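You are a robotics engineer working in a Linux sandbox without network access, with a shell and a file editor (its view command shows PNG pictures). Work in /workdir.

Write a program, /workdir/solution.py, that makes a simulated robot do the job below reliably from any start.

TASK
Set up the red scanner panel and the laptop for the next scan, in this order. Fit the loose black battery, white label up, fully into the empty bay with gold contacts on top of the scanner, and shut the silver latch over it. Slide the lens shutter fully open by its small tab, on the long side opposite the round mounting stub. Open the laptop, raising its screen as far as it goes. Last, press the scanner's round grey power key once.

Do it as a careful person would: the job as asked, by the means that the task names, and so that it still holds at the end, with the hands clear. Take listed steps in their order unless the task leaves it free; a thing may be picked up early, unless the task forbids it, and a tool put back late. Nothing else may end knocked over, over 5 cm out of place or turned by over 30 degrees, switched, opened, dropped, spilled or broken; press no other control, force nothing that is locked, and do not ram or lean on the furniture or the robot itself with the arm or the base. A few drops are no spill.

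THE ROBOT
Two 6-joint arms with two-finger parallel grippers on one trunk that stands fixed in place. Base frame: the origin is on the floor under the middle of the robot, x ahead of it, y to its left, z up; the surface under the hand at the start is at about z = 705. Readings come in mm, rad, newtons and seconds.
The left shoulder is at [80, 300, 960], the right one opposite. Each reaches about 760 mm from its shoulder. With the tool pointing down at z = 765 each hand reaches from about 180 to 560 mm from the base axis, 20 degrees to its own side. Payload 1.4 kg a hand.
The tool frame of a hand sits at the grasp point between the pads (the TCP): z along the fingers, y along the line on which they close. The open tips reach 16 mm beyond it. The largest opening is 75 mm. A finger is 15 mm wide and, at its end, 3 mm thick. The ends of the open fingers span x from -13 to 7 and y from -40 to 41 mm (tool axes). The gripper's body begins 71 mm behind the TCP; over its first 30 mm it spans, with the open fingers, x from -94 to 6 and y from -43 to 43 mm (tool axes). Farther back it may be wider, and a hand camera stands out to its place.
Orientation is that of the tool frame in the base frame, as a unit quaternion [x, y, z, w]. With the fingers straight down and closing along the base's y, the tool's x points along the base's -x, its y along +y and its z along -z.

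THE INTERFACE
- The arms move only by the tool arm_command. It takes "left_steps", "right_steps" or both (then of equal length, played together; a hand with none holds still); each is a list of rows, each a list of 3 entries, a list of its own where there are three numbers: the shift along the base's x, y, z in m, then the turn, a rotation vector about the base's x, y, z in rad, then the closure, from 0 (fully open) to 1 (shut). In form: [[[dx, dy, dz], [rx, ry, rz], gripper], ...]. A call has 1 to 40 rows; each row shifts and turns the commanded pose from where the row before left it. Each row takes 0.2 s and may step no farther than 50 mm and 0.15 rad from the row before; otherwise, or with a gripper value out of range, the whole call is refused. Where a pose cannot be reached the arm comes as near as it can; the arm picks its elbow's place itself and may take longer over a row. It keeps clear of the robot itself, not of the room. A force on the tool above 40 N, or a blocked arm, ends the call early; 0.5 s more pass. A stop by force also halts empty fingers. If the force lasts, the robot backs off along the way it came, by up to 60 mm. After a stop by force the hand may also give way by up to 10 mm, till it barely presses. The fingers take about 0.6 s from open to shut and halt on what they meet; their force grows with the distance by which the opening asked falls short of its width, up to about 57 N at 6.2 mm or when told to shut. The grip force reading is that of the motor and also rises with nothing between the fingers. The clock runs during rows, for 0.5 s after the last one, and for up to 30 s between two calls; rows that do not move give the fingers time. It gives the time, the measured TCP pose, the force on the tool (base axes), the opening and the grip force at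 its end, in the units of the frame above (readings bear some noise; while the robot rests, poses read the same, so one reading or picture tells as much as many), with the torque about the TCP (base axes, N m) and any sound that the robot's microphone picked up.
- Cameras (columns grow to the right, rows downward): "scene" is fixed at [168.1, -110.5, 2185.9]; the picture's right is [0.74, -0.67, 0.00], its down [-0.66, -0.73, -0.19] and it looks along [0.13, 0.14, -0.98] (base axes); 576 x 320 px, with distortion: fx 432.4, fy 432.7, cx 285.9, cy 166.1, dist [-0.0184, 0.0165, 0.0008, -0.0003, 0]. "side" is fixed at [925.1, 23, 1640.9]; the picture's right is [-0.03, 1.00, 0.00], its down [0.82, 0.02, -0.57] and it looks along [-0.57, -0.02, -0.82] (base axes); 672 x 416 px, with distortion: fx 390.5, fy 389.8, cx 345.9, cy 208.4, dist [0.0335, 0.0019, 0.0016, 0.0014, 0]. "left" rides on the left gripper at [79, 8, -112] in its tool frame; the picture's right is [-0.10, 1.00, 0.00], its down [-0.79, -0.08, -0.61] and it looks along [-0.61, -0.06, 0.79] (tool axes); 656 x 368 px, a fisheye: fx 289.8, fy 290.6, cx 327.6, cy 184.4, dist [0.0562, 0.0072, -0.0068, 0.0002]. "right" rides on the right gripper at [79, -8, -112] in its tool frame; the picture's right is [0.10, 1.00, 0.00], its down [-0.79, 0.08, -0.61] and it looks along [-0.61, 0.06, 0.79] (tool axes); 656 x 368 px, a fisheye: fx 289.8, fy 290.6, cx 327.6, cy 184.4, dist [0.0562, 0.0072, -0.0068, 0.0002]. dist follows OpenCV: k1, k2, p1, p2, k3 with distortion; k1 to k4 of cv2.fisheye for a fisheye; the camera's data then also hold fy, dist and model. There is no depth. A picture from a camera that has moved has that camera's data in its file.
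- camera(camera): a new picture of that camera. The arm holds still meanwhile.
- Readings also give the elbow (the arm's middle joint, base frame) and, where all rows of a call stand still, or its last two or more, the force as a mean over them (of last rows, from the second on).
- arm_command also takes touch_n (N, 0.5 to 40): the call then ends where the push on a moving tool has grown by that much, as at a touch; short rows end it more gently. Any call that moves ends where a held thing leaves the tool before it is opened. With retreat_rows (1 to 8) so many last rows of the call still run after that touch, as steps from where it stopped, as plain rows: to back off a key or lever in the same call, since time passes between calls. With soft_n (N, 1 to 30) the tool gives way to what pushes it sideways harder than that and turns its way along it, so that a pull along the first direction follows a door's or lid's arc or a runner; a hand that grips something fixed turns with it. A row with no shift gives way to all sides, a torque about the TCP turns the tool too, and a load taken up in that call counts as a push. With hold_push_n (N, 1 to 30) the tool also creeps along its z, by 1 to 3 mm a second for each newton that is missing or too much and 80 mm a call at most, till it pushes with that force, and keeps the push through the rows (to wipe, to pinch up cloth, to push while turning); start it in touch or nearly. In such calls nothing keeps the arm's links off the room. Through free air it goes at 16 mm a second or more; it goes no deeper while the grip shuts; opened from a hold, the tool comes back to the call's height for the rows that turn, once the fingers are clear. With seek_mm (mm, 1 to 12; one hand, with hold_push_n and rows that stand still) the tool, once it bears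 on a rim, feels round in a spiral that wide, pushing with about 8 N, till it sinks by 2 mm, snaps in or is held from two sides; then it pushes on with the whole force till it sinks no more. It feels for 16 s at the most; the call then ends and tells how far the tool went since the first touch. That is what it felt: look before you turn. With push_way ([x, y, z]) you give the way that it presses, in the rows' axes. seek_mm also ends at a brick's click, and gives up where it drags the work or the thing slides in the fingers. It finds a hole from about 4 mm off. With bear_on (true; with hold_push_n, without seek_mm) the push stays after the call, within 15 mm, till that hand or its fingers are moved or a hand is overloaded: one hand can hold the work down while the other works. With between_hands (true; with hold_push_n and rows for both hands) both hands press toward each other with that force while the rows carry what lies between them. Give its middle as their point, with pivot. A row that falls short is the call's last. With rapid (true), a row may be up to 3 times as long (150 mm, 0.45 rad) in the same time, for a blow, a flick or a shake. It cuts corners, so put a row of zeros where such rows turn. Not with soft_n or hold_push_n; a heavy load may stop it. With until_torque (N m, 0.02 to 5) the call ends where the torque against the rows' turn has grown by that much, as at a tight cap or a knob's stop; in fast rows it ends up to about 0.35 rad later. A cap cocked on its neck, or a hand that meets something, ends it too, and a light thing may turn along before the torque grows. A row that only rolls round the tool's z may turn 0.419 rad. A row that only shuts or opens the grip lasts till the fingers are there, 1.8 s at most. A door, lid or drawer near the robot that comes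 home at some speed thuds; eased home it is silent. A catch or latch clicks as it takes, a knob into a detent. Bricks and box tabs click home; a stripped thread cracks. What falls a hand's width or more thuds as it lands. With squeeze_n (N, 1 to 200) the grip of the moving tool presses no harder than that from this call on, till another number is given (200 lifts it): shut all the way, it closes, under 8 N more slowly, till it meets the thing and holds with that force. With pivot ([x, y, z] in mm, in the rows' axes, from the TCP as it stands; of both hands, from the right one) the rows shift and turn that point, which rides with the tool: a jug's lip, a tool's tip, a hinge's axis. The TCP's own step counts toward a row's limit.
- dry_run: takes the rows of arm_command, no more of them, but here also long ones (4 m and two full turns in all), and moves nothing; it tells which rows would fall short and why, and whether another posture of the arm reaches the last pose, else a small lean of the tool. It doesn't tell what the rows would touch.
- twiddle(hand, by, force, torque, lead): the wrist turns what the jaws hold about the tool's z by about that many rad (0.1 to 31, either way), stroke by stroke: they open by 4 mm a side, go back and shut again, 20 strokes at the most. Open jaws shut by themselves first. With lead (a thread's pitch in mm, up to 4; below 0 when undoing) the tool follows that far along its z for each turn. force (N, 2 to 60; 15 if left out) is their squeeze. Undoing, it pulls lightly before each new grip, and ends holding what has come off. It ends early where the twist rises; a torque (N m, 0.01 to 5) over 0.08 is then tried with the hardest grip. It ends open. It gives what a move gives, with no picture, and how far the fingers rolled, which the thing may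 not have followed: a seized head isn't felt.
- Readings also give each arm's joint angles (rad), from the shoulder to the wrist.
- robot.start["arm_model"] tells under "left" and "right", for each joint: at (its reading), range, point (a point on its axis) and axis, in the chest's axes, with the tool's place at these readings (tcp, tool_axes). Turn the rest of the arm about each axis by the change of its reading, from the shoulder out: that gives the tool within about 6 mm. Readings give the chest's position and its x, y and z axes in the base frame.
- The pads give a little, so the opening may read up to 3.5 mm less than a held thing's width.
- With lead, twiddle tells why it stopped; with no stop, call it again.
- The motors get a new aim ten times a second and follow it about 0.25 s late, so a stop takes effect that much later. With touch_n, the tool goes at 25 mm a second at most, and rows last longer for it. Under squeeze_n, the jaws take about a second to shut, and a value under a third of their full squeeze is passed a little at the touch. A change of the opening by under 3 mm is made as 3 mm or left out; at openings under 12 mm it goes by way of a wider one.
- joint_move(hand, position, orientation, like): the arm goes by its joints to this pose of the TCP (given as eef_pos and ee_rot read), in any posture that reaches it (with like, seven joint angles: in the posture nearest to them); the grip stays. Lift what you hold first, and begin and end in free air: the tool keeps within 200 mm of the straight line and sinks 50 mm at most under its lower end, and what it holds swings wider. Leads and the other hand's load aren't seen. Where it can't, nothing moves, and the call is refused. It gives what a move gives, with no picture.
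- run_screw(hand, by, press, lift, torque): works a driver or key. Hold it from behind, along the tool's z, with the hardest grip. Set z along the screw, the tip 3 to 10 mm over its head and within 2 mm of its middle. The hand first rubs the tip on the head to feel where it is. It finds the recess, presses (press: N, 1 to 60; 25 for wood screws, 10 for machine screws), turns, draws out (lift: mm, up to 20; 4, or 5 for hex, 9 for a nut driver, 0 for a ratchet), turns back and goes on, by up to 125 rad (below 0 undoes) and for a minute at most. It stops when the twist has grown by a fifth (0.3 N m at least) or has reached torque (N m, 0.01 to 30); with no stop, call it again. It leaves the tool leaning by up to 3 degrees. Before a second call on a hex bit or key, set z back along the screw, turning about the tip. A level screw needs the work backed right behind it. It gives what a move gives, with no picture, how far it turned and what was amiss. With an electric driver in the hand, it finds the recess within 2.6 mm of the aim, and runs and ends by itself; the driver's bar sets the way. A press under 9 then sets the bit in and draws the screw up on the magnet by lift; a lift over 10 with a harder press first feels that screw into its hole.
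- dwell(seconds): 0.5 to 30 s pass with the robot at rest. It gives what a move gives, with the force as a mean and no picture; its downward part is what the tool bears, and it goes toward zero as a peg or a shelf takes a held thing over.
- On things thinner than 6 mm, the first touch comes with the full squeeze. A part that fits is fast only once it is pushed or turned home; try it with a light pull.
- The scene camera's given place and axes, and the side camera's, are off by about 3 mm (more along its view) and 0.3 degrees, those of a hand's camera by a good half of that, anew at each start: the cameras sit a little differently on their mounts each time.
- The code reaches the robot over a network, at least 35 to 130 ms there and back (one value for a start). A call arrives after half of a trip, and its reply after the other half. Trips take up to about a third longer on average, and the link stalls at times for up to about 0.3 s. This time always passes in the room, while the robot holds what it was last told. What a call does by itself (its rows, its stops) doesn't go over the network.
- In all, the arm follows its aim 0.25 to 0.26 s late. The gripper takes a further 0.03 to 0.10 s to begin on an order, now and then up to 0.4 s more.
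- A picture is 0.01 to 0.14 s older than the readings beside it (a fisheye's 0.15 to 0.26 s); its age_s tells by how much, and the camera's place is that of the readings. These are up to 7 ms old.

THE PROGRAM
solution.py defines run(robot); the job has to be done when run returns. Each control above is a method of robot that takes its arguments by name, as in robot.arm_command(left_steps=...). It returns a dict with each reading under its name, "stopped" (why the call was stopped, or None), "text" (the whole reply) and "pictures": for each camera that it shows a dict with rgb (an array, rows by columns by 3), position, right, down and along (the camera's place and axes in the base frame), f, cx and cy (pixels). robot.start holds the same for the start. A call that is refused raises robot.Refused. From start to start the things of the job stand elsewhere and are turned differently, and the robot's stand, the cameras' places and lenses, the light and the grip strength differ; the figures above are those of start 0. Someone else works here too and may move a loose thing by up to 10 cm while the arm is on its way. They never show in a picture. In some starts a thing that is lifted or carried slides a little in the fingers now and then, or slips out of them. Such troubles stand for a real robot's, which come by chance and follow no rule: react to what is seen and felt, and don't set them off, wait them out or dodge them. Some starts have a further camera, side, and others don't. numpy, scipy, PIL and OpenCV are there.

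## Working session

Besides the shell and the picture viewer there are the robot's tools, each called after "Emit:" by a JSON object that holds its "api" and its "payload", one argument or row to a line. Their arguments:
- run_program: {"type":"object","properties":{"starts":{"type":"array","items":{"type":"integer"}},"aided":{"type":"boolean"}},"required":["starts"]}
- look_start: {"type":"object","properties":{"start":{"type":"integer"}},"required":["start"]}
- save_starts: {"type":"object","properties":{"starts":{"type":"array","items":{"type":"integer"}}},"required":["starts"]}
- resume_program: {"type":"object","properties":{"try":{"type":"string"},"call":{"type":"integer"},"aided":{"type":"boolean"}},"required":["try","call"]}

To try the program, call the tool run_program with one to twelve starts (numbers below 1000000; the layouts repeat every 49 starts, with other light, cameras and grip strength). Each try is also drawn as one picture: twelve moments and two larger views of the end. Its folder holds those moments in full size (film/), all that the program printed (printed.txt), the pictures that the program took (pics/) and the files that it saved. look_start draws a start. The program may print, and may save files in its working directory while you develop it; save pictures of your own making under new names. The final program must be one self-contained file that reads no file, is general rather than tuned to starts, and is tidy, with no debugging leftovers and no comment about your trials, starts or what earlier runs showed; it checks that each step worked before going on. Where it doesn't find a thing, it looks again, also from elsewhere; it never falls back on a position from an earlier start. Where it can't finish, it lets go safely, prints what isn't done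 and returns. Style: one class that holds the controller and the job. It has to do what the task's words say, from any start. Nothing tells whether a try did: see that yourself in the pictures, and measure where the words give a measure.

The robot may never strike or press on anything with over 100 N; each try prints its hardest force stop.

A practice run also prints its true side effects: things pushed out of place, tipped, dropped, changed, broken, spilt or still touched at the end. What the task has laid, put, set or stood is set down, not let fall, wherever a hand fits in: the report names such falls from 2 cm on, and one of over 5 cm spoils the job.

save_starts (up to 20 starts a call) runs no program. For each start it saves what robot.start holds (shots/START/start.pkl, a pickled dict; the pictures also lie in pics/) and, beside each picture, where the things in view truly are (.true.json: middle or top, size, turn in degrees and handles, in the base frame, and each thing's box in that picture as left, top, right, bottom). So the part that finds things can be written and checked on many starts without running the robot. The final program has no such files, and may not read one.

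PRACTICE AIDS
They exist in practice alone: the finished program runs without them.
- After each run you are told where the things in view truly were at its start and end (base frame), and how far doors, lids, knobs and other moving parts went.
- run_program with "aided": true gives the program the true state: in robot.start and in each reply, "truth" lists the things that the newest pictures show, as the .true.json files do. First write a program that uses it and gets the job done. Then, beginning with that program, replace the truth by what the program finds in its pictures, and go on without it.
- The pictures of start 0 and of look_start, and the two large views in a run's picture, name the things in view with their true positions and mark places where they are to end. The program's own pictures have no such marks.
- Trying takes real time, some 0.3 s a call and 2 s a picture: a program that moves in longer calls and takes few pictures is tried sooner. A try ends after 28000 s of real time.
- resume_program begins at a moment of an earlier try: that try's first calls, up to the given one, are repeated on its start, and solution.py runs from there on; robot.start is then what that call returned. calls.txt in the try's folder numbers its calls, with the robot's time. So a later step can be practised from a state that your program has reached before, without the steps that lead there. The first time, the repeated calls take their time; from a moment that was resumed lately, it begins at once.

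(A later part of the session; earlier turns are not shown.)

Emit:
{"api": "run_program", "payload": {
  "starts": [449,458,459,468,470,524,477,488,455,471,444,451]
}}

```text
start 449: the program ran to its end; ended at 351 s after 250 calls; force stops 0; side effects: none; picture: runs/070_start449/film.png
truly, at the start (base frame, mm): red scanner panel middle [630.0, -183.0, 755.0], turned 77.0 degrees; battery latch middle [576.0, -183.0, 811.0], turned to 90.0 degrees (shut 0.0, open 90.0); lens shutter middle [670.0, -63.0, 742.0], slid to 0.0 (shut 0.0, open 34.0); laptop lid middle [410.0, 287.0, 815.0], turned to 30.0 degrees (shut 0.0, open 110.0); scanner power key middle [740.0, -248.0, 775.0], slid to -0.0 (shut 0.0, open 2.0); laptop space key middle [354.0, 248.0, 738.0], slid to -0.0 (shut 0.0, open 2.0); laptop middle [382.0, 264.0, 725.0], turned 3.0 degrees; laptop enter key middle [490.0, 292.0, 738.0], slid to -0.0 (shut 0.0, open 2.0); battery pack middle [350.0, -150.0, 720.0], turned 0.0 degrees; laptop power key middle [584.0, 384.0, 738.0], slid to -0.0 (shut 0.0, open 2.0); keyboard enter key middle [481.0, 575.0, 807.0], slid to -0.0 (shut 0.0, open 2.0); keyboard middle [407.0, 588.0, 798.0], turned 0.0 degrees; scanner scan key middle [701.0, -239.0, 775.0], slid to -0.0 (shut 0.0, open 2.0); computer mouse middle [651.0, 563.0, 802.0], turned 8.0 degrees; monitor middle [461.0, 769.0, 1022.0], turned -10.0 degrees
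truly, at the end (base frame, mm): red scanner panel middle [634.0, -174.0, 755.0], turned 77.0 degrees; battery latch middle [542.0, -199.0, 811.0], turned to 0.0 degrees (shut 0.0, open 90.0); lens shutter middle [641.0, -47.0, 742.0], slid to 34.0 (shut 0.0, open 34.0); laptop lid middle [401.0, 492.0, 848.0], turned to 130.0 degrees (shut 0.0, open 110.0); scanner power key middle [745.0, -240.0, 775.0], slid to -0.0 (shut 0.0, open 2.0); keyboard middle [407.0, 588.0, 798.0], turned 0.0 degrees; monitor middle [461.0, 769.0, 1022.0], turned -10.0 degrees; laptop escape key middle [234.0, 338.0, 738.0], slid to -0.0 (shut 0.0, open 2.0); laptop space key middle [354.0, 248.0, 738.0], slid to -0.0 (shut 0.0, open 2.0); laptop middle [381.0, 264.0, 725.0], turned 3.0 degrees; laptop enter key middle [490.0, 292.0, 738.0], slid to -0.0 (shut 0.0, open 2.0)
truly, parts that move: battery latch turns from 0 (shut) to 90 (open) degrees: 90 at the start, -0 to 90 on the way, 0 at the end; lens shutter slides from 0 (shut) to 34 (open) mm: 0 at the start, 0 to 34 on the way, 34 at the end; laptop lid turns from 0 (shut) to 110 (open) degrees: 30 at the start, 30 to 130 on the way, 130 at the end; scanner power key slides from 0 (shut) to 2 (open) mm: -0 at the start, -0 to 1.5 on the way, -0 at the end; laptop space key slides from 0 (shut) to 2 (open) mm: -0 at the start, -0 to -0 on the way, -0 at the end; laptop enter key slides from 0 (shut) to 2 (open) mm: -0 at the start, -0 to -0 on the way, -0 at the end; laptop power key slides from 0 (shut) to 2 (open) mm: -0 at the start, -0 to -0 on the way, -0 at the end; keyboard enter key slides from 0 (shut) to 2 (open) mm: -0 at the start, -0 to -0 on the way, -0 at the end

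start 458: the program ran to its end; ended at 435 s after 287 calls; force stops 0; side effects: none; picture: runs/070_start458/film.png
truly, at the start (base frame, mm): red scanner panel middle [613.0, -125.0, 755.0], turned 178.0 degrees; battery latch middle [624.0, -178.0, 811.0], turned to 90.0 degrees (shut 0.0, open 90.0); lens shutter middle [488.0, -108.0, 742.0], slid to 0.0 (shut 0.0, open 34.0); laptop lid middle [410.0, 287.0, 815.0], turned to 30.0 degrees (shut 0.0, open 110.0); scanner power key middle [657.0, -4.0, 775.0], slid to -0.0 (shut 0.0, open 2.0); laptop space key middle [354.0, 248.0, 738.0], slid to -0.0 (shut 0.0, open 2.0); laptop middle [382.0, 264.0, 725.0], turned 3.0 degrees; laptop enter key middle [490.0, 292.0, 738.0], slid to -0.0 (shut 0.0, open 2.0); battery pack middle [350.0, -150.0, 720.0], turned 0.0 degrees; laptop power key middle [584.0, 384.0, 738.0], slid to -0.0 (shut 0.0, open 2.0); keyboard enter key middle [481.0, 575.0, 807.0], slid to -0.0 (shut 0.0, open 2.0); keyboard middle [407.0, 588.0, 798.0], turned 0.0 degrees; computer mouse middle [651.0, 563.0, 802.0], turned 8.0 degrees; scanner scan key middle [656.0, -44.0, 775.0], slid to -0.0 (shut 0.0, open 2.0); monitor middle [461.0, 769.0, 1022.0], turned -10.0 degrees; mouse cord middle [640.0, 667.0, 788.0]
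truly, at the end (base frame, mm): red scanner panel middle [594.0, -112.0, 755.0], turned 171.0 degrees; battery latch middle [624.0, -204.0, 811.0], turned to 0.0 degrees (shut 0.0, open 90.0); lens shutter middle [467.0, -112.0, 742.0], slid to 34.0 (shut 0.0, open 34.0); laptop lid middle [401.0, 492.0, 848.0], turned to 130.0 degrees (shut 0.0, open 110.0); scanner power key middle [654.0, 1.0, 775.0], slid to -0.0 (shut 0.0, open 2.0); monitor middle [461.0, 769.0, 1022.0], turned -10.0 degrees; keyboard middle [407.0, 588.0, 798.0], turned 0.0 degrees; laptop escape key middle [234.0, 338.0, 738.0], slid to -0.0 (shut 0.0, open 2.0); laptop space key middle [354.0, 248.0, 738.0], slid to -0.0 (shut 0.0, open 2.0); laptop middle [381.0, 264.0, 725.0], turned 3.0 degrees
truly, parts that move: battery latch turns from 0 (shut) to 90 (open) degrees: 90 at the start, -0 to 90 on the way, 0 at the end; lens shutter slides from 0 (shut) to 34 (open) mm: 0 at the start, 0 to 34 on the way, 34 at the end; laptop lid turns from 0 (shut) to 110 (open) degrees: 30 at the start, 30 to 130 on the way, 130 at the end; scanner power key slides from 0 (shut) to 2 (open) mm: -0 at the start, -0 to 1.5 on the way, -0 at the end; laptop space key slides from 0 (shut) to 2 (open) mm: -0 at the start, -0 to -0 on the way, -0 at the end; laptop enter key slides from 0 (shut) to 2 (open) mm: -0 at the start, -0 to -0 on the way, -0 at the end; laptop power key slides from 0 (shut) to 2 (open) mm: -0 at the start, -0 to -0 on the way, -0 at the end; keyboard enter key slides from 0 (shut) to 2 (open) mm: -0 at the start, -0 to -0 on the way, -0 at the end

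start 459: the program ran to its end; ended at 565 s after 365 calls; force stops 0; side effects: none; picture: runs/070_start459/film.png
truly, at the start (base frame, mm): red scanner panel middle [711.0, -145.0, 755.0], turned -162.0 degrees; battery latch middle [739.0, -191.0, 811.0], turned to 90.0 degrees (shut 0.0, open 90.0); lens shutter middle [587.0, -170.0, 742.0], slid to 0.0 (shut 0.0, open 34.0); laptop lid middle [510.0, 287.0, 815.0], turned to 30.0 degrees (shut 0.0, open 110.0); scanner power key middle [712.0, -17.0, 775.0], slid to -0.0 (shut 0.0, open 2.0); laptop escape key middle [334.0, 338.0, 738.0], slid to -0.0 (shut 0.0, open 2.0); laptop space key middle [454.0, 248.0, 738.0], slid to -0.0 (shut 0.0, open 2.0); laptop middle [482.0, 264.0, 725.0], turned 3.0 degrees; battery pack middle [450.0, -150.0, 720.0], turned 0.0 degrees; laptop enter key middle [590.0, 292.0, 738.0], slid to -0.0 (shut 0.0, open 2.0); keyboard middle [507.0, 588.0, 798.0], turned 0.0 degrees; keyboard enter key middle [581.0, 575.0, 807.0], slid to -0.0 (shut 0.0, open 2.0); laptop cord middle [219.0, 166.0, 540.0]; scanner scan key middle [724.0, -55.0, 775.0], slid to -0.0 (shut 0.0, open 2.0); computer mouse middle [751.0, 563.0, 802.0], turned 8.0 degrees
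truly, at the end (base frame, mm): red scanner panel middle [718.0, -120.0, 755.0], turned -154.0 degrees; battery latch middle [796.0, -176.0, 811.0], turned to 0.0 degrees (shut 0.0, open 90.0); lens shutter middle [615.0, -193.0, 742.0], slid to 34.0 (shut 0.0, open 34.0); laptop lid middle [501.0, 492.0, 848.0], turned to 130.0 degrees (shut 0.0, open 110.0); scanner power key middle [700.0, 7.0, 775.0], slid to -0.0 (shut 0.0, open 2.0); laptop escape key middle [334.0, 338.0, 738.0], slid to -0.0 (shut 0.0, open 2.0); keyboard middle [507.0, 588.0, 798.0], turned 0.0 degrees; monitor middle [561.0, 769.0, 1022.0], turned -10.0 degrees
truly, parts that move: battery latch turns from 0 (shut) to 90 (open) degrees: 90 at the start, -0 to 90 on the way, 0 at the end; lens shutter slides from 0 (shut) to 34 (open) mm: 0 at the start, 0 to 34 on the way, 34 at the end; laptop lid turns from 0 (shut) to 110 (open) degrees: 30 at the start, 30 to 130 on the way, 130 at the end; scanner power key slides from 0 (shut) to 2 (open) mm: -0 at the start, -0 to 1.5 on the way, -0 at the end; laptop escape key slides from 0 (shut) to 2 (open) mm: -0 at the start, -0 to -0 on the way, -0 at the end; laptop space key slides from 0 (shut) to 2 (open) mm: -0 at the start, -0 to -0 on the way, -0 at the end; laptop enter key slides from 0 (shut) to 2 (open) mm: -0 at the start, -0 to -0 on the way, -0 at the end; keyboard enter key slides from 0 (shut) to 2 (open) mm: -0 at the start, -0 to -0 on the way, -0 at the end

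start 468: the program ran to its end; ended at 506 s after 337 calls; force stops 6, the hardest at 40 N; side effects: none; picture: runs/070_start468/film.png
truly, at the start (base frame, mm): red scanner panel middle [668.0, -145.0, 755.0], turned 12.0 degrees; battery latch middle [646.0, -96.0, 811.0], turned to 90.0 degrees (shut 0.0, open 90.0); lens shutter middle [794.0, -133.0, 742.0], slid to 0.0 (shut 0.0, open 34.0); laptop lid middle [510.0, 287.0, 815.0], turned to 30.0 degrees (shut 0.0, open 110.0); scanner power key middle [654.0, -272.0, 775.0], slid to -0.0 (shut 0.0, open 2.0); laptop space key middle [454.0, 248.0, 738.0], slid to -0.0 (shut 0.0, open 2.0); laptop middle [482.0, 264.0, 725.0], turned 3.0 degrees; battery pack middle [450.0, -150.0, 720.0], turned 0.0 degrees; laptop enter key middle [590.0, 292.0, 738.0], slid to -0.0 (shut 0.0, open 2.0); scanner scan key middle [646.0, -233.0, 775.0], slid to -0.0 (shut 0.0, open 2.0); keyboard middle [507.0, 588.0, 798.0], turned 0.0 degrees; keyboard enter key middle [581.0, 575.0, 807.0], slid to -0.0 (shut 0.0, open 2.0); laptop cord middle [219.0, 166.0, 540.0]; computer mouse middle [751.0, 563.0, 802.0], turned 8.0 degrees
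truly, at the end (base frame, mm): red scanner panel middle [676.0, -122.0, 755.0], turned 15.0 degrees; battery latch middle [611.0, -51.0, 811.0], turned to 0.0 degrees (shut 0.0, open 90.0); lens shutter middle [792.0, -70.0, 742.0], slid to 33.8 (shut 0.0, open 34.0); laptop lid middle [501.0, 492.0, 848.0], turned to 130.0 degrees (shut 0.0, open 110.0); scanner power key middle [669.0, -250.0, 775.0], slid to -0.0 (shut 0.0, open 2.0); laptop escape key middle [334.0, 338.0, 738.0], slid to -0.0 (shut 0.0, open 2.0); keyboard middle [507.0, 588.0, 798.0], turned 0.0 degrees; monitor middle [561.0, 769.0, 1022.0], turned -10.0 degrees
truly, parts that move: battery latch turns from 0 (shut) to 90 (open) degrees: 90 at the start, -0 to 90 on the way, 0 at the end; lens shutter slides from 0 (shut) to 34 (open) mm: 0 at the start, 0 to 34 on the way, 33.8 at the end; laptop lid turns from 0 (shut) to 110 (open) degrees: 30 at the start, 30 to 130 on the way, 130 at the end; scanner power key slides from 0 (shut) to 2 (open) mm: -0 at the start, -0 to 1.5 on the way, -0 at the end; laptop space key slides from 0 (shut) to 2 (open) mm: -0 at the start, -0 to -0 on the way, -0 at the end; laptop enter key slides from 0 (shut) to 2 (open) mm: -0 at the start, -0 to -0 on the way, -0 at the end; scanner scan key slides from 0 (shut) to 2 (open) mm: -0 at the start, -0 to -0 on the way, -0 at the end; keyboard enter key slides from 0 (shut) to 2 (open) mm: -0 at the start, -0 to -0 on the way, -0 at the end

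start 470: the program ran to its end; ended at 625 s after 368 calls; force stops 1, the hardest at 40 N; side effects: none; picture: runs/070_start470/film.png
truly, at the start (base frame, mm): red scanner panel middle [701.0, -149.0, 755.0], turned 164.0 degrees; battery latch middle [699.0, -203.0, 811.0], turned to 90.0 degrees (shut 0.0, open 90.0); lens shutter middle [584.0, -102.0, 742.0], slid to 0.0 (shut 0.0, open 34.0); laptop lid middle [510.0, 287.0, 815.0], turned to 30.0 degrees (shut 0.0, open 110.0); scanner power key middle [773.0, -42.0, 775.0], slid to -0.0 (shut 0.0, open 2.0); laptop space key middle [454.0, 248.0, 738.0], slid to -0.0 (shut 0.0, open 2.0); laptop middle [482.0, 264.0, 725.0], turned 3.0 degrees; battery pack middle [450.0, -150.0, 720.0], turned 0.0 degrees; laptop enter key middle [590.0, 292.0, 738.0], slid to -0.0 (shut 0.0, open 2.0); keyboard middle [507.0, 588.0, 798.0], turned 0.0 degrees; laptop power key middle [684.0, 384.0, 738.0], slid to -0.0 (shut 0.0, open 2.0); keyboard enter key middle [581.0, 575.0, 807.0], slid to -0.0 (shut 0.0, open 2.0); laptop cord middle [219.0, 166.0, 540.0]; scanner scan key middle [762.0, -81.0, 775.0], slid to -0.0 (shut 0.0, open 2.0)
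truly, at the end (base frame, mm): red scanner panel middle [714.0, -122.0, 755.0], turned 170.0 degrees; battery latch middle [744.0, -213.0, 811.0], turned to 0.0 degrees (shut 0.0, open 90.0); lens shutter middle [587.0, -121.0, 742.0], slid to 34.0 (shut 0.0, open 34.0); laptop lid middle [501.0, 492.0, 848.0], turned to 130.0 degrees (shut 0.0, open 110.0); scanner power key middle [774.0, -8.0, 775.0], slid to -0.0 (shut 0.0, open 2.0); laptop escape key middle [334.0, 338.0, 738.0], slid to -0.0 (shut 0.0, open 2.0); keyboard middle [507.0, 588.0, 798.0], turned 0.0 degrees; monitor middle [561.0, 769.0, 1022.0], turned -10.0 degrees
truly, parts that move: battery latch turns from 0 (shut) to 90 (open) degrees: 90 at the start, -0 to 90 on the way, 0 at the end; lens shutter slides from 0 (shut) to 34 (open) mm: 0 at the start, 0 to 34 on the way, 34 at the end; laptop lid turns from 0 (shut) to 110 (open) degrees: 30 at the start, 29.5 to 130 on the way, 130 at the end; scanner power key slides from 0 (shut) to 2 (open) mm: -0 at the start, -0 to 1.5 on the way, -0 at the end; laptop space key slides from 0 (shut) to 2 (open) mm: -0 at the start, -0 to -0 on the way, -0 at the end; laptop enter key slides from 0 (shut) to 2 (open) mm: -0 at the start, -0 to -0 on the way, -0 at the end; laptop power key slides from 0 (shut) to 2 (open) mm: -0 at the start, -0 to -0 on the way, -0 at the end; keyboard enter key slides from 0 (shut) to 2 (open) mm: -0 at the start, -0 to -0 on the way, -0 at the end

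start 524: the program ran to its end; ended at 441 s after 298 calls; force stops 1, the hardest at 40 N; side effects: none; picture: runs/070_start524/film.png
truly, at the start (base frame, mm): red scanner panel middle [608.0, -133.0, 755.0], turned -135.0 degrees; battery latch middle [654.0, -162.0, 811.0], turned to 90.0 degrees (shut 0.0, open 90.0); lens shutter middle [510.0, -213.0, 742.0], slid to 0.0 (shut 0.0, open 34.0); laptop lid middle [410.0, 287.0, 815.0], turned to 30.0 degrees (shut 0.0, open 110.0); scanner power key middle [550.0, -19.0, 775.0], slid to -0.0 (shut 0.0, open 2.0); laptop space key middle [354.0, 248.0, 738.0], slid to -0.0 (shut 0.0, open 2.0); laptop middle [382.0, 264.0, 725.0], turned 3.0 degrees; laptop enter key middle [490.0, 292.0, 738.0], slid to -0.0 (shut 0.0, open 2.0); battery pack middle [350.0, -150.0, 720.0], turned 0.0 degrees; laptop power key middle [584.0, 384.0, 738.0], slid to -0.0 (shut 0.0, open 2.0); keyboard enter key middle [481.0, 575.0, 807.0], slid to -0.0 (shut 0.0, open 2.0); keyboard middle [407.0, 588.0, 798.0], turned 0.0 degrees; scanner scan key middle [578.0, -47.0, 775.0], slid to -0.0 (shut 0.0, open 2.0); computer mouse middle [651.0, 563.0, 802.0], turned 8.0 degrees; monitor middle [461.0, 769.0, 1022.0], turned -10.0 degrees; mouse cord middle [640.0, 667.0, 788.0]
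truly, at the end (base frame, mm): red scanner panel middle [636.0, -130.0, 755.0], turned -145.0 degrees; battery latch middle [721.0, -175.0, 811.0], turned to 0.0 degrees (shut 0.0, open 90.0); lens shutter middle [544.0, -218.0, 742.0], slid to 34.0 (shut 0.0, open 34.0); laptop lid middle [401.0, 492.0, 848.0], turned to 130.0 degrees (shut 0.0, open 110.0); scanner power key middle [599.0, -7.0, 775.0], slid to -0.0 (shut 0.0, open 2.0); keyboard middle [407.0, 588.0, 798.0], turned 0.0 degrees; monitor middle [461.0, 769.0, 1022.0], turned -10.0 degrees; laptop escape key middle [234.0, 338.0, 738.0], slid to -0.0 (shut 0.0, open 2.0); laptop space key middle [354.0, 248.0, 738.0], slid to -0.0 (shut 0.0, open 2.0); laptop middle [381.0, 264.0, 725.0], turned 3.0 degrees
truly, parts that move: battery latch turns from 0 (shut) to 90 (open) degrees: 90 at the start, -0 to 90 on the way, 0 at the end; lens shutter slides from 0 (shut) to 34 (open) mm: 0 at the start, 0 to 34 on the way, 34 at the end; laptop lid turns from 0 (shut) to 110 (open) degrees: 30 at the start, 30 to 130 on the way, 130 at the end; scanner power key slides from 0 (shut) to 2 (open) mm: -0 at the start, -0 to 1.5 on the way, -0 at the end; laptop space key slides from 0 (shut) to 2 (open) mm: -0 at the start, -0 to -0 on the way, -0 at the end; laptop enter key slides from 0 (shut) to 2 (open) mm: -0 at the start, -0 to -0 on the way, -0 at the end; laptop power key slides from 0 (shut) to 2 (open) mm: -0 at the start, -0 to -0 on the way, -0 at the end; keyboard enter key slides from 0 (shut) to 2 (open) mm: -0 at the start, -0 to -0 on the way, -0 at the end

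start 477: the program ran to its end; ended at 408 s after 247 calls; force stops 0; side effects: none; picture: runs/070_start477/film.png
truly, at the start (base frame, mm): red scanner panel middle [603.0, -156.0, 755.0], turned 162.0 degrees; battery latch middle [598.0, -210.0, 811.0], turned to 90.0 degrees (shut 0.0, open 90.0); lens shutter middle [488.0, -105.0, 742.0], slid to 0.0 (shut 0.0, open 34.0); laptop lid middle [410.0, 287.0, 815.0], turned to 30.0 degrees (shut 0.0, open 110.0); scanner power key middle [678.0, -52.0, 775.0], slid to -0.0 (shut 0.0, open 2.0); laptop space key middle [354.0, 248.0, 738.0], slid to -0.0 (shut 0.0, open 2.0); laptop middle [382.0, 264.0, 725.0], turned 3.0 degrees; laptop enter key middle [490.0, 292.0, 738.0], slid to -0.0 (shut 0.0, open 2.0); battery pack middle [350.0, -150.0, 720.0], turned 0.0 degrees; laptop power key middle [584.0, 384.0, 738.0], slid to -0.0 (shut 0.0, open 2.0); keyboard enter key middle [481.0, 575.0, 807.0], slid to -0.0 (shut 0.0, open 2.0); keyboard middle [407.0, 588.0, 798.0], turned 0.0 degrees; scanner scan key middle [666.0, -90.0, 775.0], slid to -0.0 (shut 0.0, open 2.0); computer mouse middle [651.0, 563.0, 802.0], turned 8.0 degrees; monitor middle [461.0, 769.0, 1022.0], turned -10.0 degrees
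truly, at the end (base frame, mm): red scanner panel middle [579.0, -156.0, 754.0], turned 147.0 degrees; battery latch middle [571.0, -253.0, 807.0], turned to -0.0 degrees (shut 0.0, open 90.0); lens shutter middle [462.0, -104.0, 745.0], slid to 34.0 (shut 0.0, open 34.0); laptop lid middle [401.0, 492.0, 848.0], turned to 130.0 degrees (shut 0.0, open 110.0); scanner power key middle [678.0, -75.0, 776.0], slid to -0.0 (shut 0.0, open 2.0); monitor middle [461.0, 769.0, 1022.0], turned -10.0 degrees; keyboard middle [407.0, 588.0, 798.0], turned 0.0 degrees; laptop escape key middle [234.0, 338.0, 738.0], slid to -0.0 (shut 0.0, open 2.0); laptop space key middle [354.0, 248.0, 738.0], slid to -0.0 (shut 0.0, open 2.0); video cord middle [292.0, 816.0, 790.0]; laptop middle [381.0, 264.0, 725.0], turned 3.0 degrees
truly, parts that move: battery latch turns from 0 (shut) to 90 (open) degrees: 90 at the start, -0 to 90 on the way, -0 at the end; lens shutter slides from 0 (shut) to 34 (open) mm: 0 at the start, 0 to 34 on the way, 34 at the end; laptop lid turns from 0 (shut) to 110 (open) degrees: 30 at the start, 30 to 130 on the way, 130 at the end; scanner power key slides from 0 (shut) to 2 (open) mm: -0 at the start, -0 to 1.5 on the way, -0 at the end; laptop space key slides from 0 (shut) to 2 (open) mm: -0 at the start, -0 to -0 on the way, -0 at the end; laptop enter key slides from 0 (shut) to 2 (open) mm: -0 at the start, -0 to -0 on the way, -0 at the end; laptop power key slides from 0 (shut) to 2 (open) mm: -0 at the start, -0 to -0 on the way, -0 at the end; keyboard enter key slides from 0 (shut) to 2 (open) mm: -0 at the start, -0 to -0 on the way, -0 at the end

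start 488: the program ran to its end; ended at 599 s after 350 calls; force stops 0; side effects: none; picture: runs/070_start488/film.png
truly, at the start (base frame, mm): red scanner panel middle [727.0, -144.0, 755.0], turned -179.0 degrees; battery latch middle [740.0, -197.0, 811.0], turned to 90.0 degrees (shut 0.0, open 90.0); lens shutter middle [602.0, -133.0, 742.0], slid to 0.0 (shut 0.0, open 34.0); laptop lid middle [510.0, 287.0, 815.0], turned to 30.0 degrees (shut 0.0, open 110.0); scanner power key middle [765.0, -22.0, 775.0], slid to -0.0 (shut 0.0, open 2.0); laptop space key middle [454.0, 248.0, 738.0], slid to -0.0 (shut 0.0, open 2.0); laptop middle [482.0, 264.0, 725.0], turned 3.0 degrees; battery pack middle [450.0, -150.0, 720.0], turned 0.0 degrees; laptop enter key middle [590.0, 292.0, 738.0], slid to -0.0 (shut 0.0, open 2.0); keyboard middle [507.0, 588.0, 798.0], turned 0.0 degrees; keyboard enter key middle [581.0, 575.0, 807.0], slid to -0.0 (shut 0.0, open 2.0); laptop cord middle [219.0, 166.0, 540.0]; computer mouse middle [751.0, 563.0, 802.0], turned 8.0 degrees
truly, at the end (base frame, mm): red scanner panel middle [730.0, -131.0, 755.0], turned -180.0 degrees; battery latch middle [774.0, -216.0, 811.0], turned to 0.0 degrees (shut 0.0, open 90.0); lens shutter middle [604.0, -152.0, 742.0], slid to 34.0 (shut 0.0, open 34.0); laptop lid middle [501.0, 492.0, 848.0], turned to 130.0 degrees (shut 0.0, open 110.0); scanner power key middle [769.0, -9.0, 775.0], slid to -0.0 (shut 0.0, open 2.0); laptop escape key middle [334.0, 338.0, 738.0], slid to -0.0 (shut 0.0, open 2.0)
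truly, parts that move: battery latch turns from 0 (shut) to 90 (open) degrees: 90 at the start, 0 to 90 on the way, 0 at the end; lens shutter slides from 0 (shut) to 34 (open) mm: 0 at the start, 0 to 34 on the way, 34 at the end; laptop lid turns from 0 (shut) to 110 (open) degrees: 30 at the start, 30 to 130 on the way, 130 at the end; scanner power key slides from 0 (shut) to 2 (open) mm: -0 at the start, -0 to 1.5 on the way, -0 at the end; laptop space key slides from 0 (shut) to 2 (open) mm: -0 at the start, -0 to -0 on the way, -0 at the end; laptop enter key slides from 0 (shut) to 2 (open) mm: -0 at the start, -0 to -0 on the way, -0 at the end; keyboard enter key slides from 0 (shut) to 2 (open) mm: -0 at the start, -0 to -0 on the way, -0 at the end; scanner scan key slides from 0 (shut) to 2 (open) mm: -0 at the start, -0 to -0 on the way, -0 at the end

start 455: the program ran to its end; ended at 267 s after 211 calls; force stops 0; side effects: none; picture: runs/070_start455/film.png
truly, at the start (base frame, mm): red scanner panel middle [427.0, 122.0, 755.0], turned -136.0 degrees; battery latch middle [472.0, 93.0, 811.0], turned to 90.0 degrees (shut 0.0, open 90.0); lens shutter middle [328.0, 44.0, 742.0], slid to 0.0 (shut 0.0, open 34.0); laptop lid middle [563.0, 549.0, 815.0], turned to 30.0 degrees (shut 0.0, open 110.0); scanner power key middle [371.0, 237.0, 775.0], slid to -0.0 (shut 0.0, open 2.0); scanner scan key middle [398.0, 209.0, 775.0], slid to -0.0 (shut 0.0, open 2.0); battery pack middle [212.0, 283.0, 720.0], turned -45.0 degrees; laptop space key middle [497.0, 561.0, 738.0], slid to -0.0 (shut 0.0, open 2.0); laptop middle [527.0, 553.0, 725.0], turned -42.0 degrees; laptop enter key middle [624.0, 496.0, 738.0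], slid to -0.0 (shut 0.0, open 2.0); laptop power key middle [755.0, 495.0, 738.0], slid to -0.0 (shut 0.0, open 2.0); laptop escape key middle [475.0, 710.0, 738.0], slid to -0.0 (shut 0.0, open 2.0)
truly, at the end (base frame, mm): red scanner panel middle [427.0, 122.0, 755.0], turned -136.0 degrees; battery latch middle [518.0, 92.0, 811.0], turned to 0.0 degrees (shut 0.0, open 90.0); lens shutter middle [351.0, 20.0, 742.0], slid to 34.0 (shut 0.0, open 34.0); laptop lid middle [702.0, 701.0, 848.0], turned to 130.0 degrees (shut 0.0, open 110.0); scanner power key middle [371.0, 237.0, 775.0], slid to -0.0 (shut 0.0, open 2.0); scanner scan key middle [398.0, 209.0, 775.0], slid to -0.0 (shut 0.0, open 2.0); laptop space key middle [497.0, 562.0, 738.0], slid to -0.0 (shut 0.0, open 2.0)
truly, parts that move: battery latch turns from 0 (shut) to 90 (open) degrees: 90 at the start, -0 to 90 on the way, 0 at the end; lens shutter slides from 0 (shut) to 34 (open) mm: 0 at the start, 0 to 34 on the way, 34 at the end; laptop lid turns from 0 (shut) to 110 (open) degrees: 30 at the start, 30 to 130 on the way, 130 at the end; scanner power key slides from 0 (shut) to 2 (open) mm: -0 at the start, -0 to 1.5 on the way, -0 at the end; scanner scan key slides from 0 (shut) to 2 (open) mm: -0 at the start, -0 to -0 on the way, -0 at the end; laptop space key slides from 0 (shut) to 2 (open) mm: -0 at the start, -0 to -0 on the way, -0 at the end; laptop enter key slides from 0 (shut) to 2 (open) mm: -0 at the start, -0 to -0 on the way, -0 at the end; laptop power key slides from 0 (shut) to 2 (open) mm: -0 at the start, -0 to -0 on the way, -0 at the end

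start 471: the program ran to its end; ended at 241 s after 188 calls; force stops 0; side effects: none; picture: runs/070_start471/film.png
truly, at the start (base frame, mm): red scanner panel middle [399.0, 76.0, 755.0], turned -111.0 degrees; battery latch middle [452.0, 68.0, 811.0], turned to 90.0 degrees (shut 0.0, open 90.0); lens shutter middle [341.0, -36.0, 742.0], slid to 0.0 (shut 0.0, open 34.0); laptop lid middle [563.0, 549.0, 815.0], turned to 30.0 degrees (shut 0.0, open 110.0); scanner power key middle [300.0, 157.0, 775.0], slid to -0.0 (shut 0.0, open 2.0); scanner scan key middle [337.0, 143.0, 775.0], slid to -0.0 (shut 0.0, open 2.0); battery pack middle [212.0, 283.0, 720.0], turned -45.0 degrees; laptop space key middle [497.0, 561.0, 738.0], slid to -0.0 (shut 0.0, open 2.0); laptop middle [527.0, 553.0, 725.0], turned -42.0 degrees; laptop enter key middle [624.0, 496.0, 738.0], slid to -0.0 (shut 0.0, open 2.0); laptop escape key middle [475.0, 710.0, 738.0], slid to -0.0 (shut 0.0, open 2.0)
truly, at the end (base frame, mm): red scanner panel middle [399.0, 76.0, 755.0], turned -111.0 degrees; battery latch middle [494.0, 87.0, 811.0], turned to 0.0 degrees (shut 0.0, open 90.0); lens shutter middle [373.0, -48.0, 742.0], slid to 34.0 (shut 0.0, open 34.0); laptop lid middle [702.0, 701.0, 848.0], turned to 129.9 degrees (shut 0.0, open 110.0); scanner power key middle [300.0, 157.0, 775.0], slid to -0.0 (shut 0.0, open 2.0); laptop space key middle [497.0, 562.0, 738.0], slid to -0.0 (shut 0.0, open 2.0)
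truly, parts that move: battery latch turns from 0 (shut) to 90 (open) degrees: 90 at the start, -0 to 90 on the way, 0 at the end; lens shutter slides from 0 (shut) to 34 (open) mm: 0 at the start, 0 to 34 on the way, 34 at the end; laptop lid turns from 0 (shut) to 110 (open) degrees: 30 at the start, 30 to 130 on the way, 129.9 at the end; scanner power key slides from 0 (shut) to 2 (open) mm: -0 at the start, -0 to 1.5 on the way, -0 at the end; scanner scan key slides from 0 (shut) to 2 (open) mm: -0 at the start, -0 to -0 on the way, -0 at the end; laptop space key slides from 0 (shut) to 2 (open) mm: -0 at the start, -0 to -0 on the way, -0 at the end; laptop enter key slides from 0 (shut) to 2 (open) mm: -0 at the start, -0 to -0 on the way, -0 at the end; laptop escape key slides from 0 (shut) to 2 (open) mm: -0 at the start, -0 to -0 on the way, -0 at the end

start 444: the program ran to its end; ended at 238 s after 178 calls; force stops 0; side effects: none; picture: runs/070_start444/film.png
truly, at the start (base frame, mm): red scanner panel middle [323.0, -22.0, 755.0], turned 147.0 degrees; battery latch middle [304.0, -73.0, 811.0], turned to 90.0 degrees (shut 0.0, open 90.0); lens shutter middle [224.0, 57.0, 742.0], slid to 0.0 (shut 0.0, open 34.0); laptop lid middle [761.0, -210.0, 815.0], turned to 30.0 degrees (shut 0.0, open 110.0); scanner power key middle [422.0, 59.0, 775.0], slid to -0.0 (shut 0.0, open 2.0); battery pack middle [495.0, 141.0, 720.0], turned -135.0 degrees; scanner scan key middle [400.0, 25.0, 775.0], slid to -0.0 (shut 0.0, open 2.0); laptop enter key middle [709.0, -270.0, 738.0], slid to -0.0 (shut 0.0, open 2.0); laptop middle [765.0, -173.0, 725.0], turned -132.0 degrees; laptop space key middle [773.0, -143.0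, 738.0], slid to -0.0 (shut 0.0, open 2.0)
truly, at the end (base frame, mm): red scanner panel middle [322.0, -22.0, 755.0], turned 147.0 degrees; battery latch middle [314.0, -118.0, 811.0], turned to 0.0 degrees (shut 0.0, open 90.0); lens shutter middle [205.0, 28.0, 742.0], slid to 34.0 (shut 0.0, open 34.0); laptop lid middle [914.0, -348.0, 848.0], turned to 130.0 degrees (shut 0.0, open 110.0); scanner power key middle [422.0, 59.0, 775.0], slid to -0.0 (shut 0.0, open 2.0); battery pack middle [303.0, -135.0, 789.0], turned 147.0 degrees
truly, parts that move: battery latch turns from 0 (shut) to 90 (open) degrees: 90 at the start, -0 to 90 on the way, 0 at the end; lens shutter slides from 0 (shut) to 34 (open) mm: 0 at the start, 0 to 34 on the way, 34 at the end; laptop lid turns from 0 (shut) to 110 (open) degrees: 30 at the start, 30 to 130 on the way, 130 at the end; scanner power key slides from 0 (shut) to 2 (open) mm: -0 at the start, -0 to 1.5 on the way, -0 at the end; scanner scan key slides from 0 (shut) to 2 (open) mm: -0 at the start, -0 to -0 on the way, -0 at the end; laptop enter key slides from 0 (shut) to 2 (open) mm: -0 at the start, -0 to -0 on the way, -0 at the end; laptop space key slides from 0 (shut) to 2 (open) mm: -0 at the start, -0 to -0 on the way, -0 at the end; laptop escape key slides from 0 (shut) to 2 (open) mm: -0 at the start, -0 to -0 on the way, -0 at the end

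start 451: the program ran to its end; ended at 447 s after 273 calls; force stops 0; side effects: none; picture: runs/070_start451/film.png
truly, at the start (base frame, mm): red scanner panel middle [375.0, 6.0, 755.0], turned 0.0 degrees; battery latch middle [363.0, 59.0, 811.0], turned to 90.0 degrees (shut 0.0, open 90.0); lens shutter middle [500.0, -7.0, 742.0], slid to 0.0 (shut 0.0, open 34.0); laptop lid middle [737.0, 140.0, 815.0], turned to 30.0 degrees (shut 0.0, open 110.0); scanner power key middle [335.0, -116.0, 775.0], slid to -0.0 (shut 0.0, open 2.0); battery pack middle [300.0, 200.0, 720.0], turned -90.0 degrees; scanner scan key middle [335.0, -76.0, 775.0], slid to -0.0 (shut 0.0, open 2.0); laptop space key middle [698.0, 196.0, 738.0], slid to -0.0 (shut 0.0, open 2.0); laptop middle [714.0, 168.0, 725.0], turned -87.0 degrees; laptop escape key middle [788.0, 316.0, 738.0], slid to -0.0 (shut 0.0, open 2.0); laptop cord middle [616.0, 431.0, 540.0]
truly, at the end (base frame, mm): red scanner panel middle [374.0, 6.0, 755.0], turned 0.0 degrees; battery latch middle [330.0, 91.0, 811.0], turned to 0.0 degrees (shut 0.0, open 90.0); lens shutter middle [500.0, 27.0, 742.0], slid to 34.0 (shut 0.0, open 34.0); laptop lid middle [917.0, 178.0, 848.0], turned to 130.0 degrees (shut 0.0, open 110.0); scanner power key middle [335.0, -116.0, 775.0], slid to -0.0 (shut 0.0, open 2.0)
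truly, parts that move: battery latch turns from 0 (shut) to 90 (open) degrees: 90 at the start, -0 to 90 on the way, 0 at the end; lens shutter slides from 0 (shut) to 34 (open) mm: 0 at the start, 0 to 34 on the way, 34 at the end; laptop lid turns from 0 (shut) to 110 (open) degrees: 30 at the start, 29.3 to 130 on the way, 130 at the end; scanner power key slides from 0 (shut) to 2 (open) mm: -0 at the start, -0 to 1.5 on the way, -0 at the end; scanner scan key slides from 0 (shut) to 2 (open) mm: -0 at the start, -0 to -0 on the way, -0 at the end; laptop space key slides from 0 (shut) to 2 (open) mm: -0 at the start, -0 to -0 on the way, -0 at the end; laptop escape key slides from 0 (shut) to 2 (open) mm: -0 at the start, -0 to -0 on the way, -0 at the end; laptop enter key slides from 0 (shut) to 2 (open) mm: -0 at the start, -0 to -0 on the way, -0 at the end
```

```bash
cd /workdir; for s in 449 458 459 468 470 524 477 488 455 471 444 451; do echo "== $s"; grep -E 'Mishap|All is|Not done|Traceback|^display|^key [0-9]|^drag|^hover|!!.*(force|block)' runs/070_start$s/printed.txt | cut -c1-190; done
```

```text
== 449
hover in bay [ 4.1 -2.9 15.8 -4.7 -8.9  0.3]
drag scanner right hold [-105.    0.   36.    0.  130.   -0.] load [-7.9  8.7  4.7] to [-33.   58.4   0.    0.    0.  -25.1] t81
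dragged [-46.8  52.9  -0.6  -0.   -0.2 -25.9]; from home [-46.8  52.9  -0.6  -0.   -0.2 -25.9] t130
key 16 r t278 err [ 1.6  1.1 12.4] [-0.  -0.3  0.1] F [0.6, -0.5, 1.4] w 0.0 38.3
display 72 [0.11 0.13 0.38] t283
drag scanner right hold [-84.2 -60.   46.8  98.3  68.8  43.9] load [11.9 -3.   0. ] to [73.1 -2.4  0.   0.   0.  24.3] t283
dragged [69.5 10.7 -0.  -0.   0.  22.1]; from home [18.  31.8 -1.   0.1  0.  -3.8] t316
drag scanner right hold [ 22.5 176.   46.8 -12.9 146.9 -93.6] load [ -3.5 -13.9   0. ] to [ -7.1 -35.6   0.    0.    0.    5.4] t316
dragged [ -9.8 -35.5   0.1   0.3  -0.2   3.9]; from home [ 5.9 -2.8 -1.2  0.5 -0.1 -0.1] t346
All is done.
== 458
drag scanner left hold [142.4  11.   48.  155.9  -0.  -90. ] load [13.2 -4.8  5.6] to [105.5 -62.5   0.    0.    0.  -21.3] t48
dragged [101.8 -57.2   0.4   0.2   0.1 -22.6]; from home [101.8 -57.2   0.4   0.2   0.1 -22.6] t125
hover in bay [ 3.2 -5.5 17.4 -5.  -8.6  0.6]
  !! right 250.6 stopped in row 6 (right hand): the arm was blocked (hand on something outside); the commanded pose is now the measured one 
  !! right 254.7 stopped in row 11 (right hand): the arm was blocked (hand on something outside); the commanded pose is now the measured one 
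key 16 l t337 err [ 0.   1.  12.6] [0.1 0.1 0.1] F [-6.3, 3.4, 0.4] w 0.0 37.3
display 67 [0.11 0.13 0.2 ] t342
drag scanner right hold [142.4  46.5  48.  155.9  -0.  -90. ] load [-10.4   6.    0. ] to [-73.4  21.7   0.    0.    0.   27. ] t342
dragged [-65.7  21.7  -0.7   0.1   0.1  27. ]; from home [49.7 -9.5 -0.  -0.1 -0.3  4.5] t390
drag scanner left hold [ 138.3 -136.    48.8   87.3  -87.3  -55.6] load [-9.  -2.2  0. ] to [-26.4  -2.8   0.    0.    0.  -16. ] t390
dragged [-31.9  -1.7   0.3   0.1  -0.1 -12.2]; from home [ 18.  -13.7   0.2  -0.1  -0.3  -7.7] t430
All is done.
== 459
drag scanner right hold [141.6  11.   50.3 163.1  -0.  -76.1] load [13.2 -4.8  5.6] to [ 172.5 -143.6    0.     0.     0.   -39.6] t43
dragged [ 173.5 -133.     0.8   -0.1   -0.2  -42.6]; from home [ 173.5 -133.     0.8   -0.1   -0.2  -42.6] t136
hover in bay [ 4.1 -3.6 17.5 -4.6 -9.1  0.5]
key 16 l t388 err [ 1.  -1.1 12.2] [0.  0.2 0.3] F [7.7, -3.9, 0.2] w 0.0 37.9
display 72 [0.17 0.23 0.35] t394
drag scanner right hold [142.4  46.5  48.  155.9  -0.  -90. ] load [-10.4   6.    0. ] to [-60.6  20.6   0.    0.    0.   22.5] t394
dragged [-54.7  22.6  -0.7   0.2   0.1  22.7]; from home [145.2 -76.7   1.1  -0.3  -0.8 -20.1] t442
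drag scanner right hold [142.4  46.5  48.  155.9  -0.  -90. ] load [-10.4   6.    0. ] to [-130.6   14.6    0.     0.     0.    47.2] t442
dragged [-131.8   15.     0.2   -0.     0.3   44.8]; from home [ 26.6 -17.5  -0.5  -0.6  -0.2  24.7] t493
drag scanner right hold [ 138.3 -136.    48.8   87.3  -87.3  -55.6] load [-10.9   2.7   0. ] to [-36.2  14.7   0.    0.    0.  -16.3] t493
dragged [-39.7   5.    0.   -0.1   0.1 -14. ]; from home [-11.7 -29.4  -0.7  -0.6   0.   10.6] t527
drag scanner left hold [ -12.7 -175.    46.8 -118.7    0.    37.8] load [ 0.  14.1  0. ] to [ 1.1 26.4  0.   0.   0.  -4.6] t527
dragged [-4.7 16.4  0.3 -0.7 -0.3 -2.3]; from home [-19.2 -13.8  -0.6  -1.1  -0.5   8.3] t559
All is done.
== 468
drag scanner right hold [-105.    0.   36.    0.  130.   -0.] load [-12.6   5.6   5.5] to [-129.3  116.3    0.     0.     0.   -36. ] t48
dragged [-126.1  102.5   -0.2    0.2    0.   -36.7]; from home [-126.1  102.5   -0.2    0.2    0.   -36.7] t109
hover in bay [ 3.4 -3.9 17.5 -5.2 -9.3  0.5]
key 0 r t365 err [ 1.1  0.  12.2] [-0.2 -0.2 -0.2] F [-0.2, -0.9, 1.2] w 0.0 37.8
display 70 [0.11 0.16 0.31] t372
drag scanner right hold [-83.2 -70.   46.8 -75.   89.3 -25.4] load [11.9 -3.   0. ] to [140.8  25.6   0.    0.    0.   48.6] t372
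  !! right 388.4 stopped in row 3 (right hand): the force on the tool passed its limit at 40 N (the readings are from after the stop); the commanded pose is now the measured one 
  !! right 398.7 stopped in row 4 (right hand): the force on the tool passed its limit at 40 N (the readings are from after the stop); the commanded pose is now the measured one 
  !! right 404.8 stopped in row 3 (right hand): the force on the tool passed its limit at 40 N (the readings are from after the stop); the commanded pose is now the measured one 
  !! right 418.7 stopped in row 3 (right hand): the force on the tool passed its limit at 40 N (the readings are from after the stop); the commanded pose is now the measured one 
  !! right 422.1 stopped in row 3 (right hand): the force on the tool passed its limit at 40 N (the readings are from after the stop); the commanded pose is now the measured one 
dragged [98.9 23.7  1.3  0.1 -0.4 31.7]; from home [-35.9  63.4  -0.5   0.7   0.   -5.2] t428
drag scanner left hold [-26.1 174.5  50.3 -39.5 147.5 -68.8] load [  3.6 -14.5   0. ] to [  9.9 -38.7   0.    0.    0.    0.8] t428
dragged [ 10.4 -29.7   0.3   0.2   0.1   0.2]; from home [-28.6  33.   -0.6   0.8   0.1  -5. ] t465
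drag scanner right hold [-136.3   -0.    44.8  -87.3   87.3  -55.6] load [12.9 -4.9  0. ] to [ 40.4 -12.2   0.    0.    0.    8.5] t465
  !! right 485.1 stopped in row 3 (right hand): the force on the tool passed its limit at 40 N (the readings are from after the stop); the commanded pose is now the measured one 
dragged [40.7 -7.3 -0.2 -0.2 -0.   8.4]; from home [11.3 22.1 -1.2  0.5  0.   3.4] t502
All is done.
== 470
drag scanner left hold [142.4  11.   48.  155.9  -0.  -90. ] load [11.7 -6.7  5.4] to [ 56.6 -44.8   0.    0.    0.  -16.7] t40
dragged [ 56.8 -38.6   0.2   0.3  -0.3 -17.3]; from home [ 56.8 -38.6   0.2   0.3  -0.3 -17.3] t110
hover in bay [ 3.5 -3.8 16.4 -4.7 -9.2  0.2]
drag scanner right hold [142.4  12.5  48.  155.9  -0.  -90. ] load [13.9  5.   5.9] to [153.6  80.4   0.    0.    0.   15.3] t240
dragged [143.1  65.   -0.1  -0.   -0.3  10.9]; from home [212.2 -19.5   0.4   0.1  -0.3  -6.5] t331
key 16 l t439 err [-0.5 -0.4 11. ] [-0.1  0.  -0. ] F [-4.1, 1.8, 0.9] w 0.0 36.3
display 62 [-0.    0.02  0.17] t445
display 64 [-0.01 -0.01 -0.01] t447
Mishap: the display stays dark
display 72 [-0.02 -0.01 -0.01] t460
display 72 [-0.01 -0.01 -0.01] t461
key 16 l t477 err [-1.3  0.8  9.7] [0.3 0.4 0. ] F [-5.6, 2.2, -1.0] w 0.0 37.1
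display 67 [0.12 0.14 0.27] t482
drag scanner right hold [142.4  45.5  48.  155.9  -0.  -90. ] load [-10.5   6.    0. ] to [-131.5   14.9    0.     0.     0.    47.1] t482
  !! right 515.5 stopped in row 3 (right hand): the force on the tool passed its limit at 40 N (the readings are from after the stop); the commanded pose is now the measured one 
dragged [-119.7   13.3    0.4    0.3    0.6   46.8]; from home [94.9  6.3  0.2 -0.3 -0.1 40.5] t541
drag scanner left hold [ 139.2 -141.    48.8   73.3 -104.6  -66.7] load [-10.9   2.7   0. ] to [-77.5  51.9   0.    0.    0.  -39.6] t567
dragged [-97.1  38.7  -0.1   0.6   0.1 -34.3]; from home [ -5.6 -27.8  -0.2  -0.3  -0.    6.2] t620
All is done.
== 524
drag scanner right hold [141.6  11.   50.3 163.1  -0.  -76.1] load [ 7.9 -9.4  4.9] to [  40.2 -132.2    0.     0.     0.   -46.2] t51
dragged [  51.  -126.1    0.     0.2    0.1  -47.5]; from home [  51.  -126.1    0.     0.2    0.1  -47.5] t119
hover in bay [-2.6 -3.1 17.5 -4.8  9.  -0.2]
key 8 l t339 err [ 0.9 -1.4 10. ] [-0.2 -0.2 -0.3] F [-2.1, 1.0, 0.9] w 0.0 40.7
display 72 [0.17 0.19 0.34] t345
drag scanner left hold [ 136.1 -131.8   52.3   84.6 -100.8  -21. ] load [-10.9   2.7   0. ] to [-31.3  12.    0.    0.    0.  -14. ] t345
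dragged [-34.    3.5  -0.4   0.2  -0.1 -11.4]; from home [ 32.2 -97.8   0.    0.4  -0.1 -58.3] t377
drag scanner right hold [142.4  46.5  48.  155.9  -0.  -90. ] load [-10.4   6.    0. ] to [-130.6   14.6    0.     0.     0.    47.2] t377
  !! right 406.0 stopped in row 4 (right hand): the force on the tool passed its limit at 40 N (the readings are from after the stop); the commanded pose is now the measured one 
dragged [-123.9   12.    -0.3   -0.3    0.    47.7]; from home [-22.7  14.    0.1   0.2  -0.1 -10.6] t436
All is done.
== 477
hover in bay [-5.3 -3.7 18.3 -5.   8.9 -0.7]
drag scanner right hold [142.4  11.   48.  155.9  -0.  -90. ] load [14.7  2.6  6. ] to [97.8 19.5  0.   0.   0.   2.6] t97
dragged [85.3 20.  -0.9 -0.2 -0.3 -3.6]; from home [85.3 20.  -0.9 -0.2 -0.3 -3.6] t171
key 16 r t319 err [ 1.7 -0.5 16.9] [ 0.  -0.2 -0. ] F [8.2, 2.2, 0.2] w 0.0 35.5
display 72 [0.09 0.11 0.28] t329
drag scanner right hold [ 139.2 -131.    48.8  -73.3 -104.6   66.7] load [-9.  -2.2  0. ] to [-30.2  -2.6   0.    0.    0.  -18.2] t329
dragged [-38.2  19.5   0.5  -0.6   0.1 -15.2]; from home [ 49.4  41.4  -2.5  -0.9  -0.3 -18.9] t362
drag scanner right hold [ 27.5 176.   46.8 114.7 -10.   -6.4] load [ -3.5 -13.9   0. ] to [-10.2 -62.7   0.    0.    0.    9.5] t362
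dragged [ -9.9 -47.7  -0.    0.1   0.    4. ]; from home [ 24.9  -0.5  -2.1  -0.8  -0.2 -14.9] t401
All is done.
== 488
drag scanner right hold [141.6  11.   50.3 163.1  -0.  -76.1] load [13.2 -4.8  5.6] to [118.4 -74.5   0.    0.    0.  -24.3] t45
dragged [109.9 -64.5   0.8   0.2  -0.1 -25.6]; from home [109.9 -64.5   0.8   0.2  -0.1 -25.6] t122
hover in bay [-1.6 -2.4 13.1 -4.8  8.4 -0.3]
drag scanner right hold [142.4  12.5  48.  155.9  -0.  -90. ] load [13.9  5.   5.9] to [104.9  49.1   0.    0.    0.   10.2] t252
dragged [97.9 29.7 -0.2 -0.4 -0.3  6.2]; from home [209.5 -80.8   2.6  -0.1  -0.1 -19.3] t334
key 16 l t452 err [-0.4  0.1 10.7] [ 0.1  0.2 -0. ] F [-9.0, 5.7, 1.5] w 0.0 38.6
display 72 [0.16 0.17 0.32] t458
drag scanner right hold [142.4  46.   48.  155.9  -0.  -90. ] load [-10.4   6.    0. ] to [-131.    14.7    0.     0.     0.    47.2] t458
dragged [-121.7   15.1   -0.6   -0.1    0.3   47.4]; from home [ 98.4 -27.3   1.9  -0.1   0.   28.5] t515
drag scanner left hold [ 139.2 -141.    48.8   73.3 -104.6  -66.7] load [-10.9   2.7   0. ] to [-74.1  47.5   0.    0.    0.  -37.3] t515
dragged [-91.2  33.4   0.    0.3  -0.4 -31.2]; from home [  2.2 -41.    2.1   0.1  -0.2  -2.6] t567
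drag scanner left hold [  82.3 -176.    46.8 -112.   -30.    19.1] load [-3.6 14.5  0. ] to [-10.1  38.4   0.    0.    0.    1.5] t567
dragged [-9.4 31.6 -0.4  0.1  0.   1.6]; from home [-5.7 -9.   1.7  0.2 -0.1 -1.1] t593
All is done.
== 455
Mishap: the battery slipped out of the fingers
hover in bay [-3.9 -4.6 19.3 -5.2  8.8 -0.4]
key 0 l t256 err [ 0.6  1.3 11.1] [ 0.  -0.1  0.2] F [-2.3, 0.3, -0.1] w 0.0 40.2
display 72 [0.11 0.14 0.21] t263
All is done.
== 471
hover in bay [ 4.1 -3.5 18.6 -4.7 -8.8  0.3]
key 0 l t231 err [ 1.1 -0.2 12.3] [-0.   0.3  0.1] F [-2.9, 1.2, 1.1] w 0.0 40.1
display 72 [0.12 0.14 0.33] t238
All is done.
== 444
hover in bay [-4.4 -5.3 15.8 -5.3  8.9 -0.2]
key 0 r t229 err [-1.1 -1.4 12. ] [-0.   0.6  0.1] F [-1.6, -1.0, 0.4] w 0.0 43.3
display 72 [0.14 0.15 0.32] t234
All is done.
== 451
hover in bay [ 4.4 -3.9 18.6 -4.9 -9.2  0.5]
drag laptop left hold [-180.  -218.2  170.    10.9  144.5   83. ] load [  0.  -14.8   5.9] to [  4.4 -39.7   0.    0.    0.   12.7] t183
dragged [  3.  -37.7  -0.4  -0.   -0.   11.4]; from home [  3.  -37.7  -0.4  -0.   -0.   11.4] t248
drag laptop left hold [-183.1 -297.6   26.8   21.8  123.5   61.2] load [ 4.1 16.5  0. ] to [12.5 37.4  0.   0.   0.  -9.1] t345
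  !! left 364.6 stopped in row 5 (left hand): the arm was blocked (hand on something outside); the commanded pose is now the measured one 
  !! left 369.0 stopped in row 12 (left hand): the arm was blocked (hand on something outside); the commanded pose is now the measured one 
dragged [-2.6  8.7  0.1 -0.   0.  -2.7]; from home [ -5.7 -29.   -0.3  -0.    0.    8.3] t383
drag laptop left hold [-183.1 -297.6   26.8   21.8  123.5   61.2] load [ 4.1 16.5  0. ] to [10.  31.3  0.   0.   0.  -7.5] t383
  !! left 401.1 stopped in row 5 (left hand): the arm was blocked (hand on something outside); the commanded pose is now the measured one 
  !! left 405.5 stopped in row 12 (left hand): the arm was blocked (hand on something outside); the commanded pose is now the measured one 
dragged [-2.3  8.1  0.1 -0.   0.  -2.3]; from home [ -9.1 -21.4  -0.4  -0.   -0.    6. ] t420
key 0 l t435 err [ 0.8 -2.7 11.6] [-0.3 -0.3 -0.2] F [-1.3, 3.4, 0.4] w 0.0 44.2
display 72 [0.12 0.13 0.24] t440
All is done.
```

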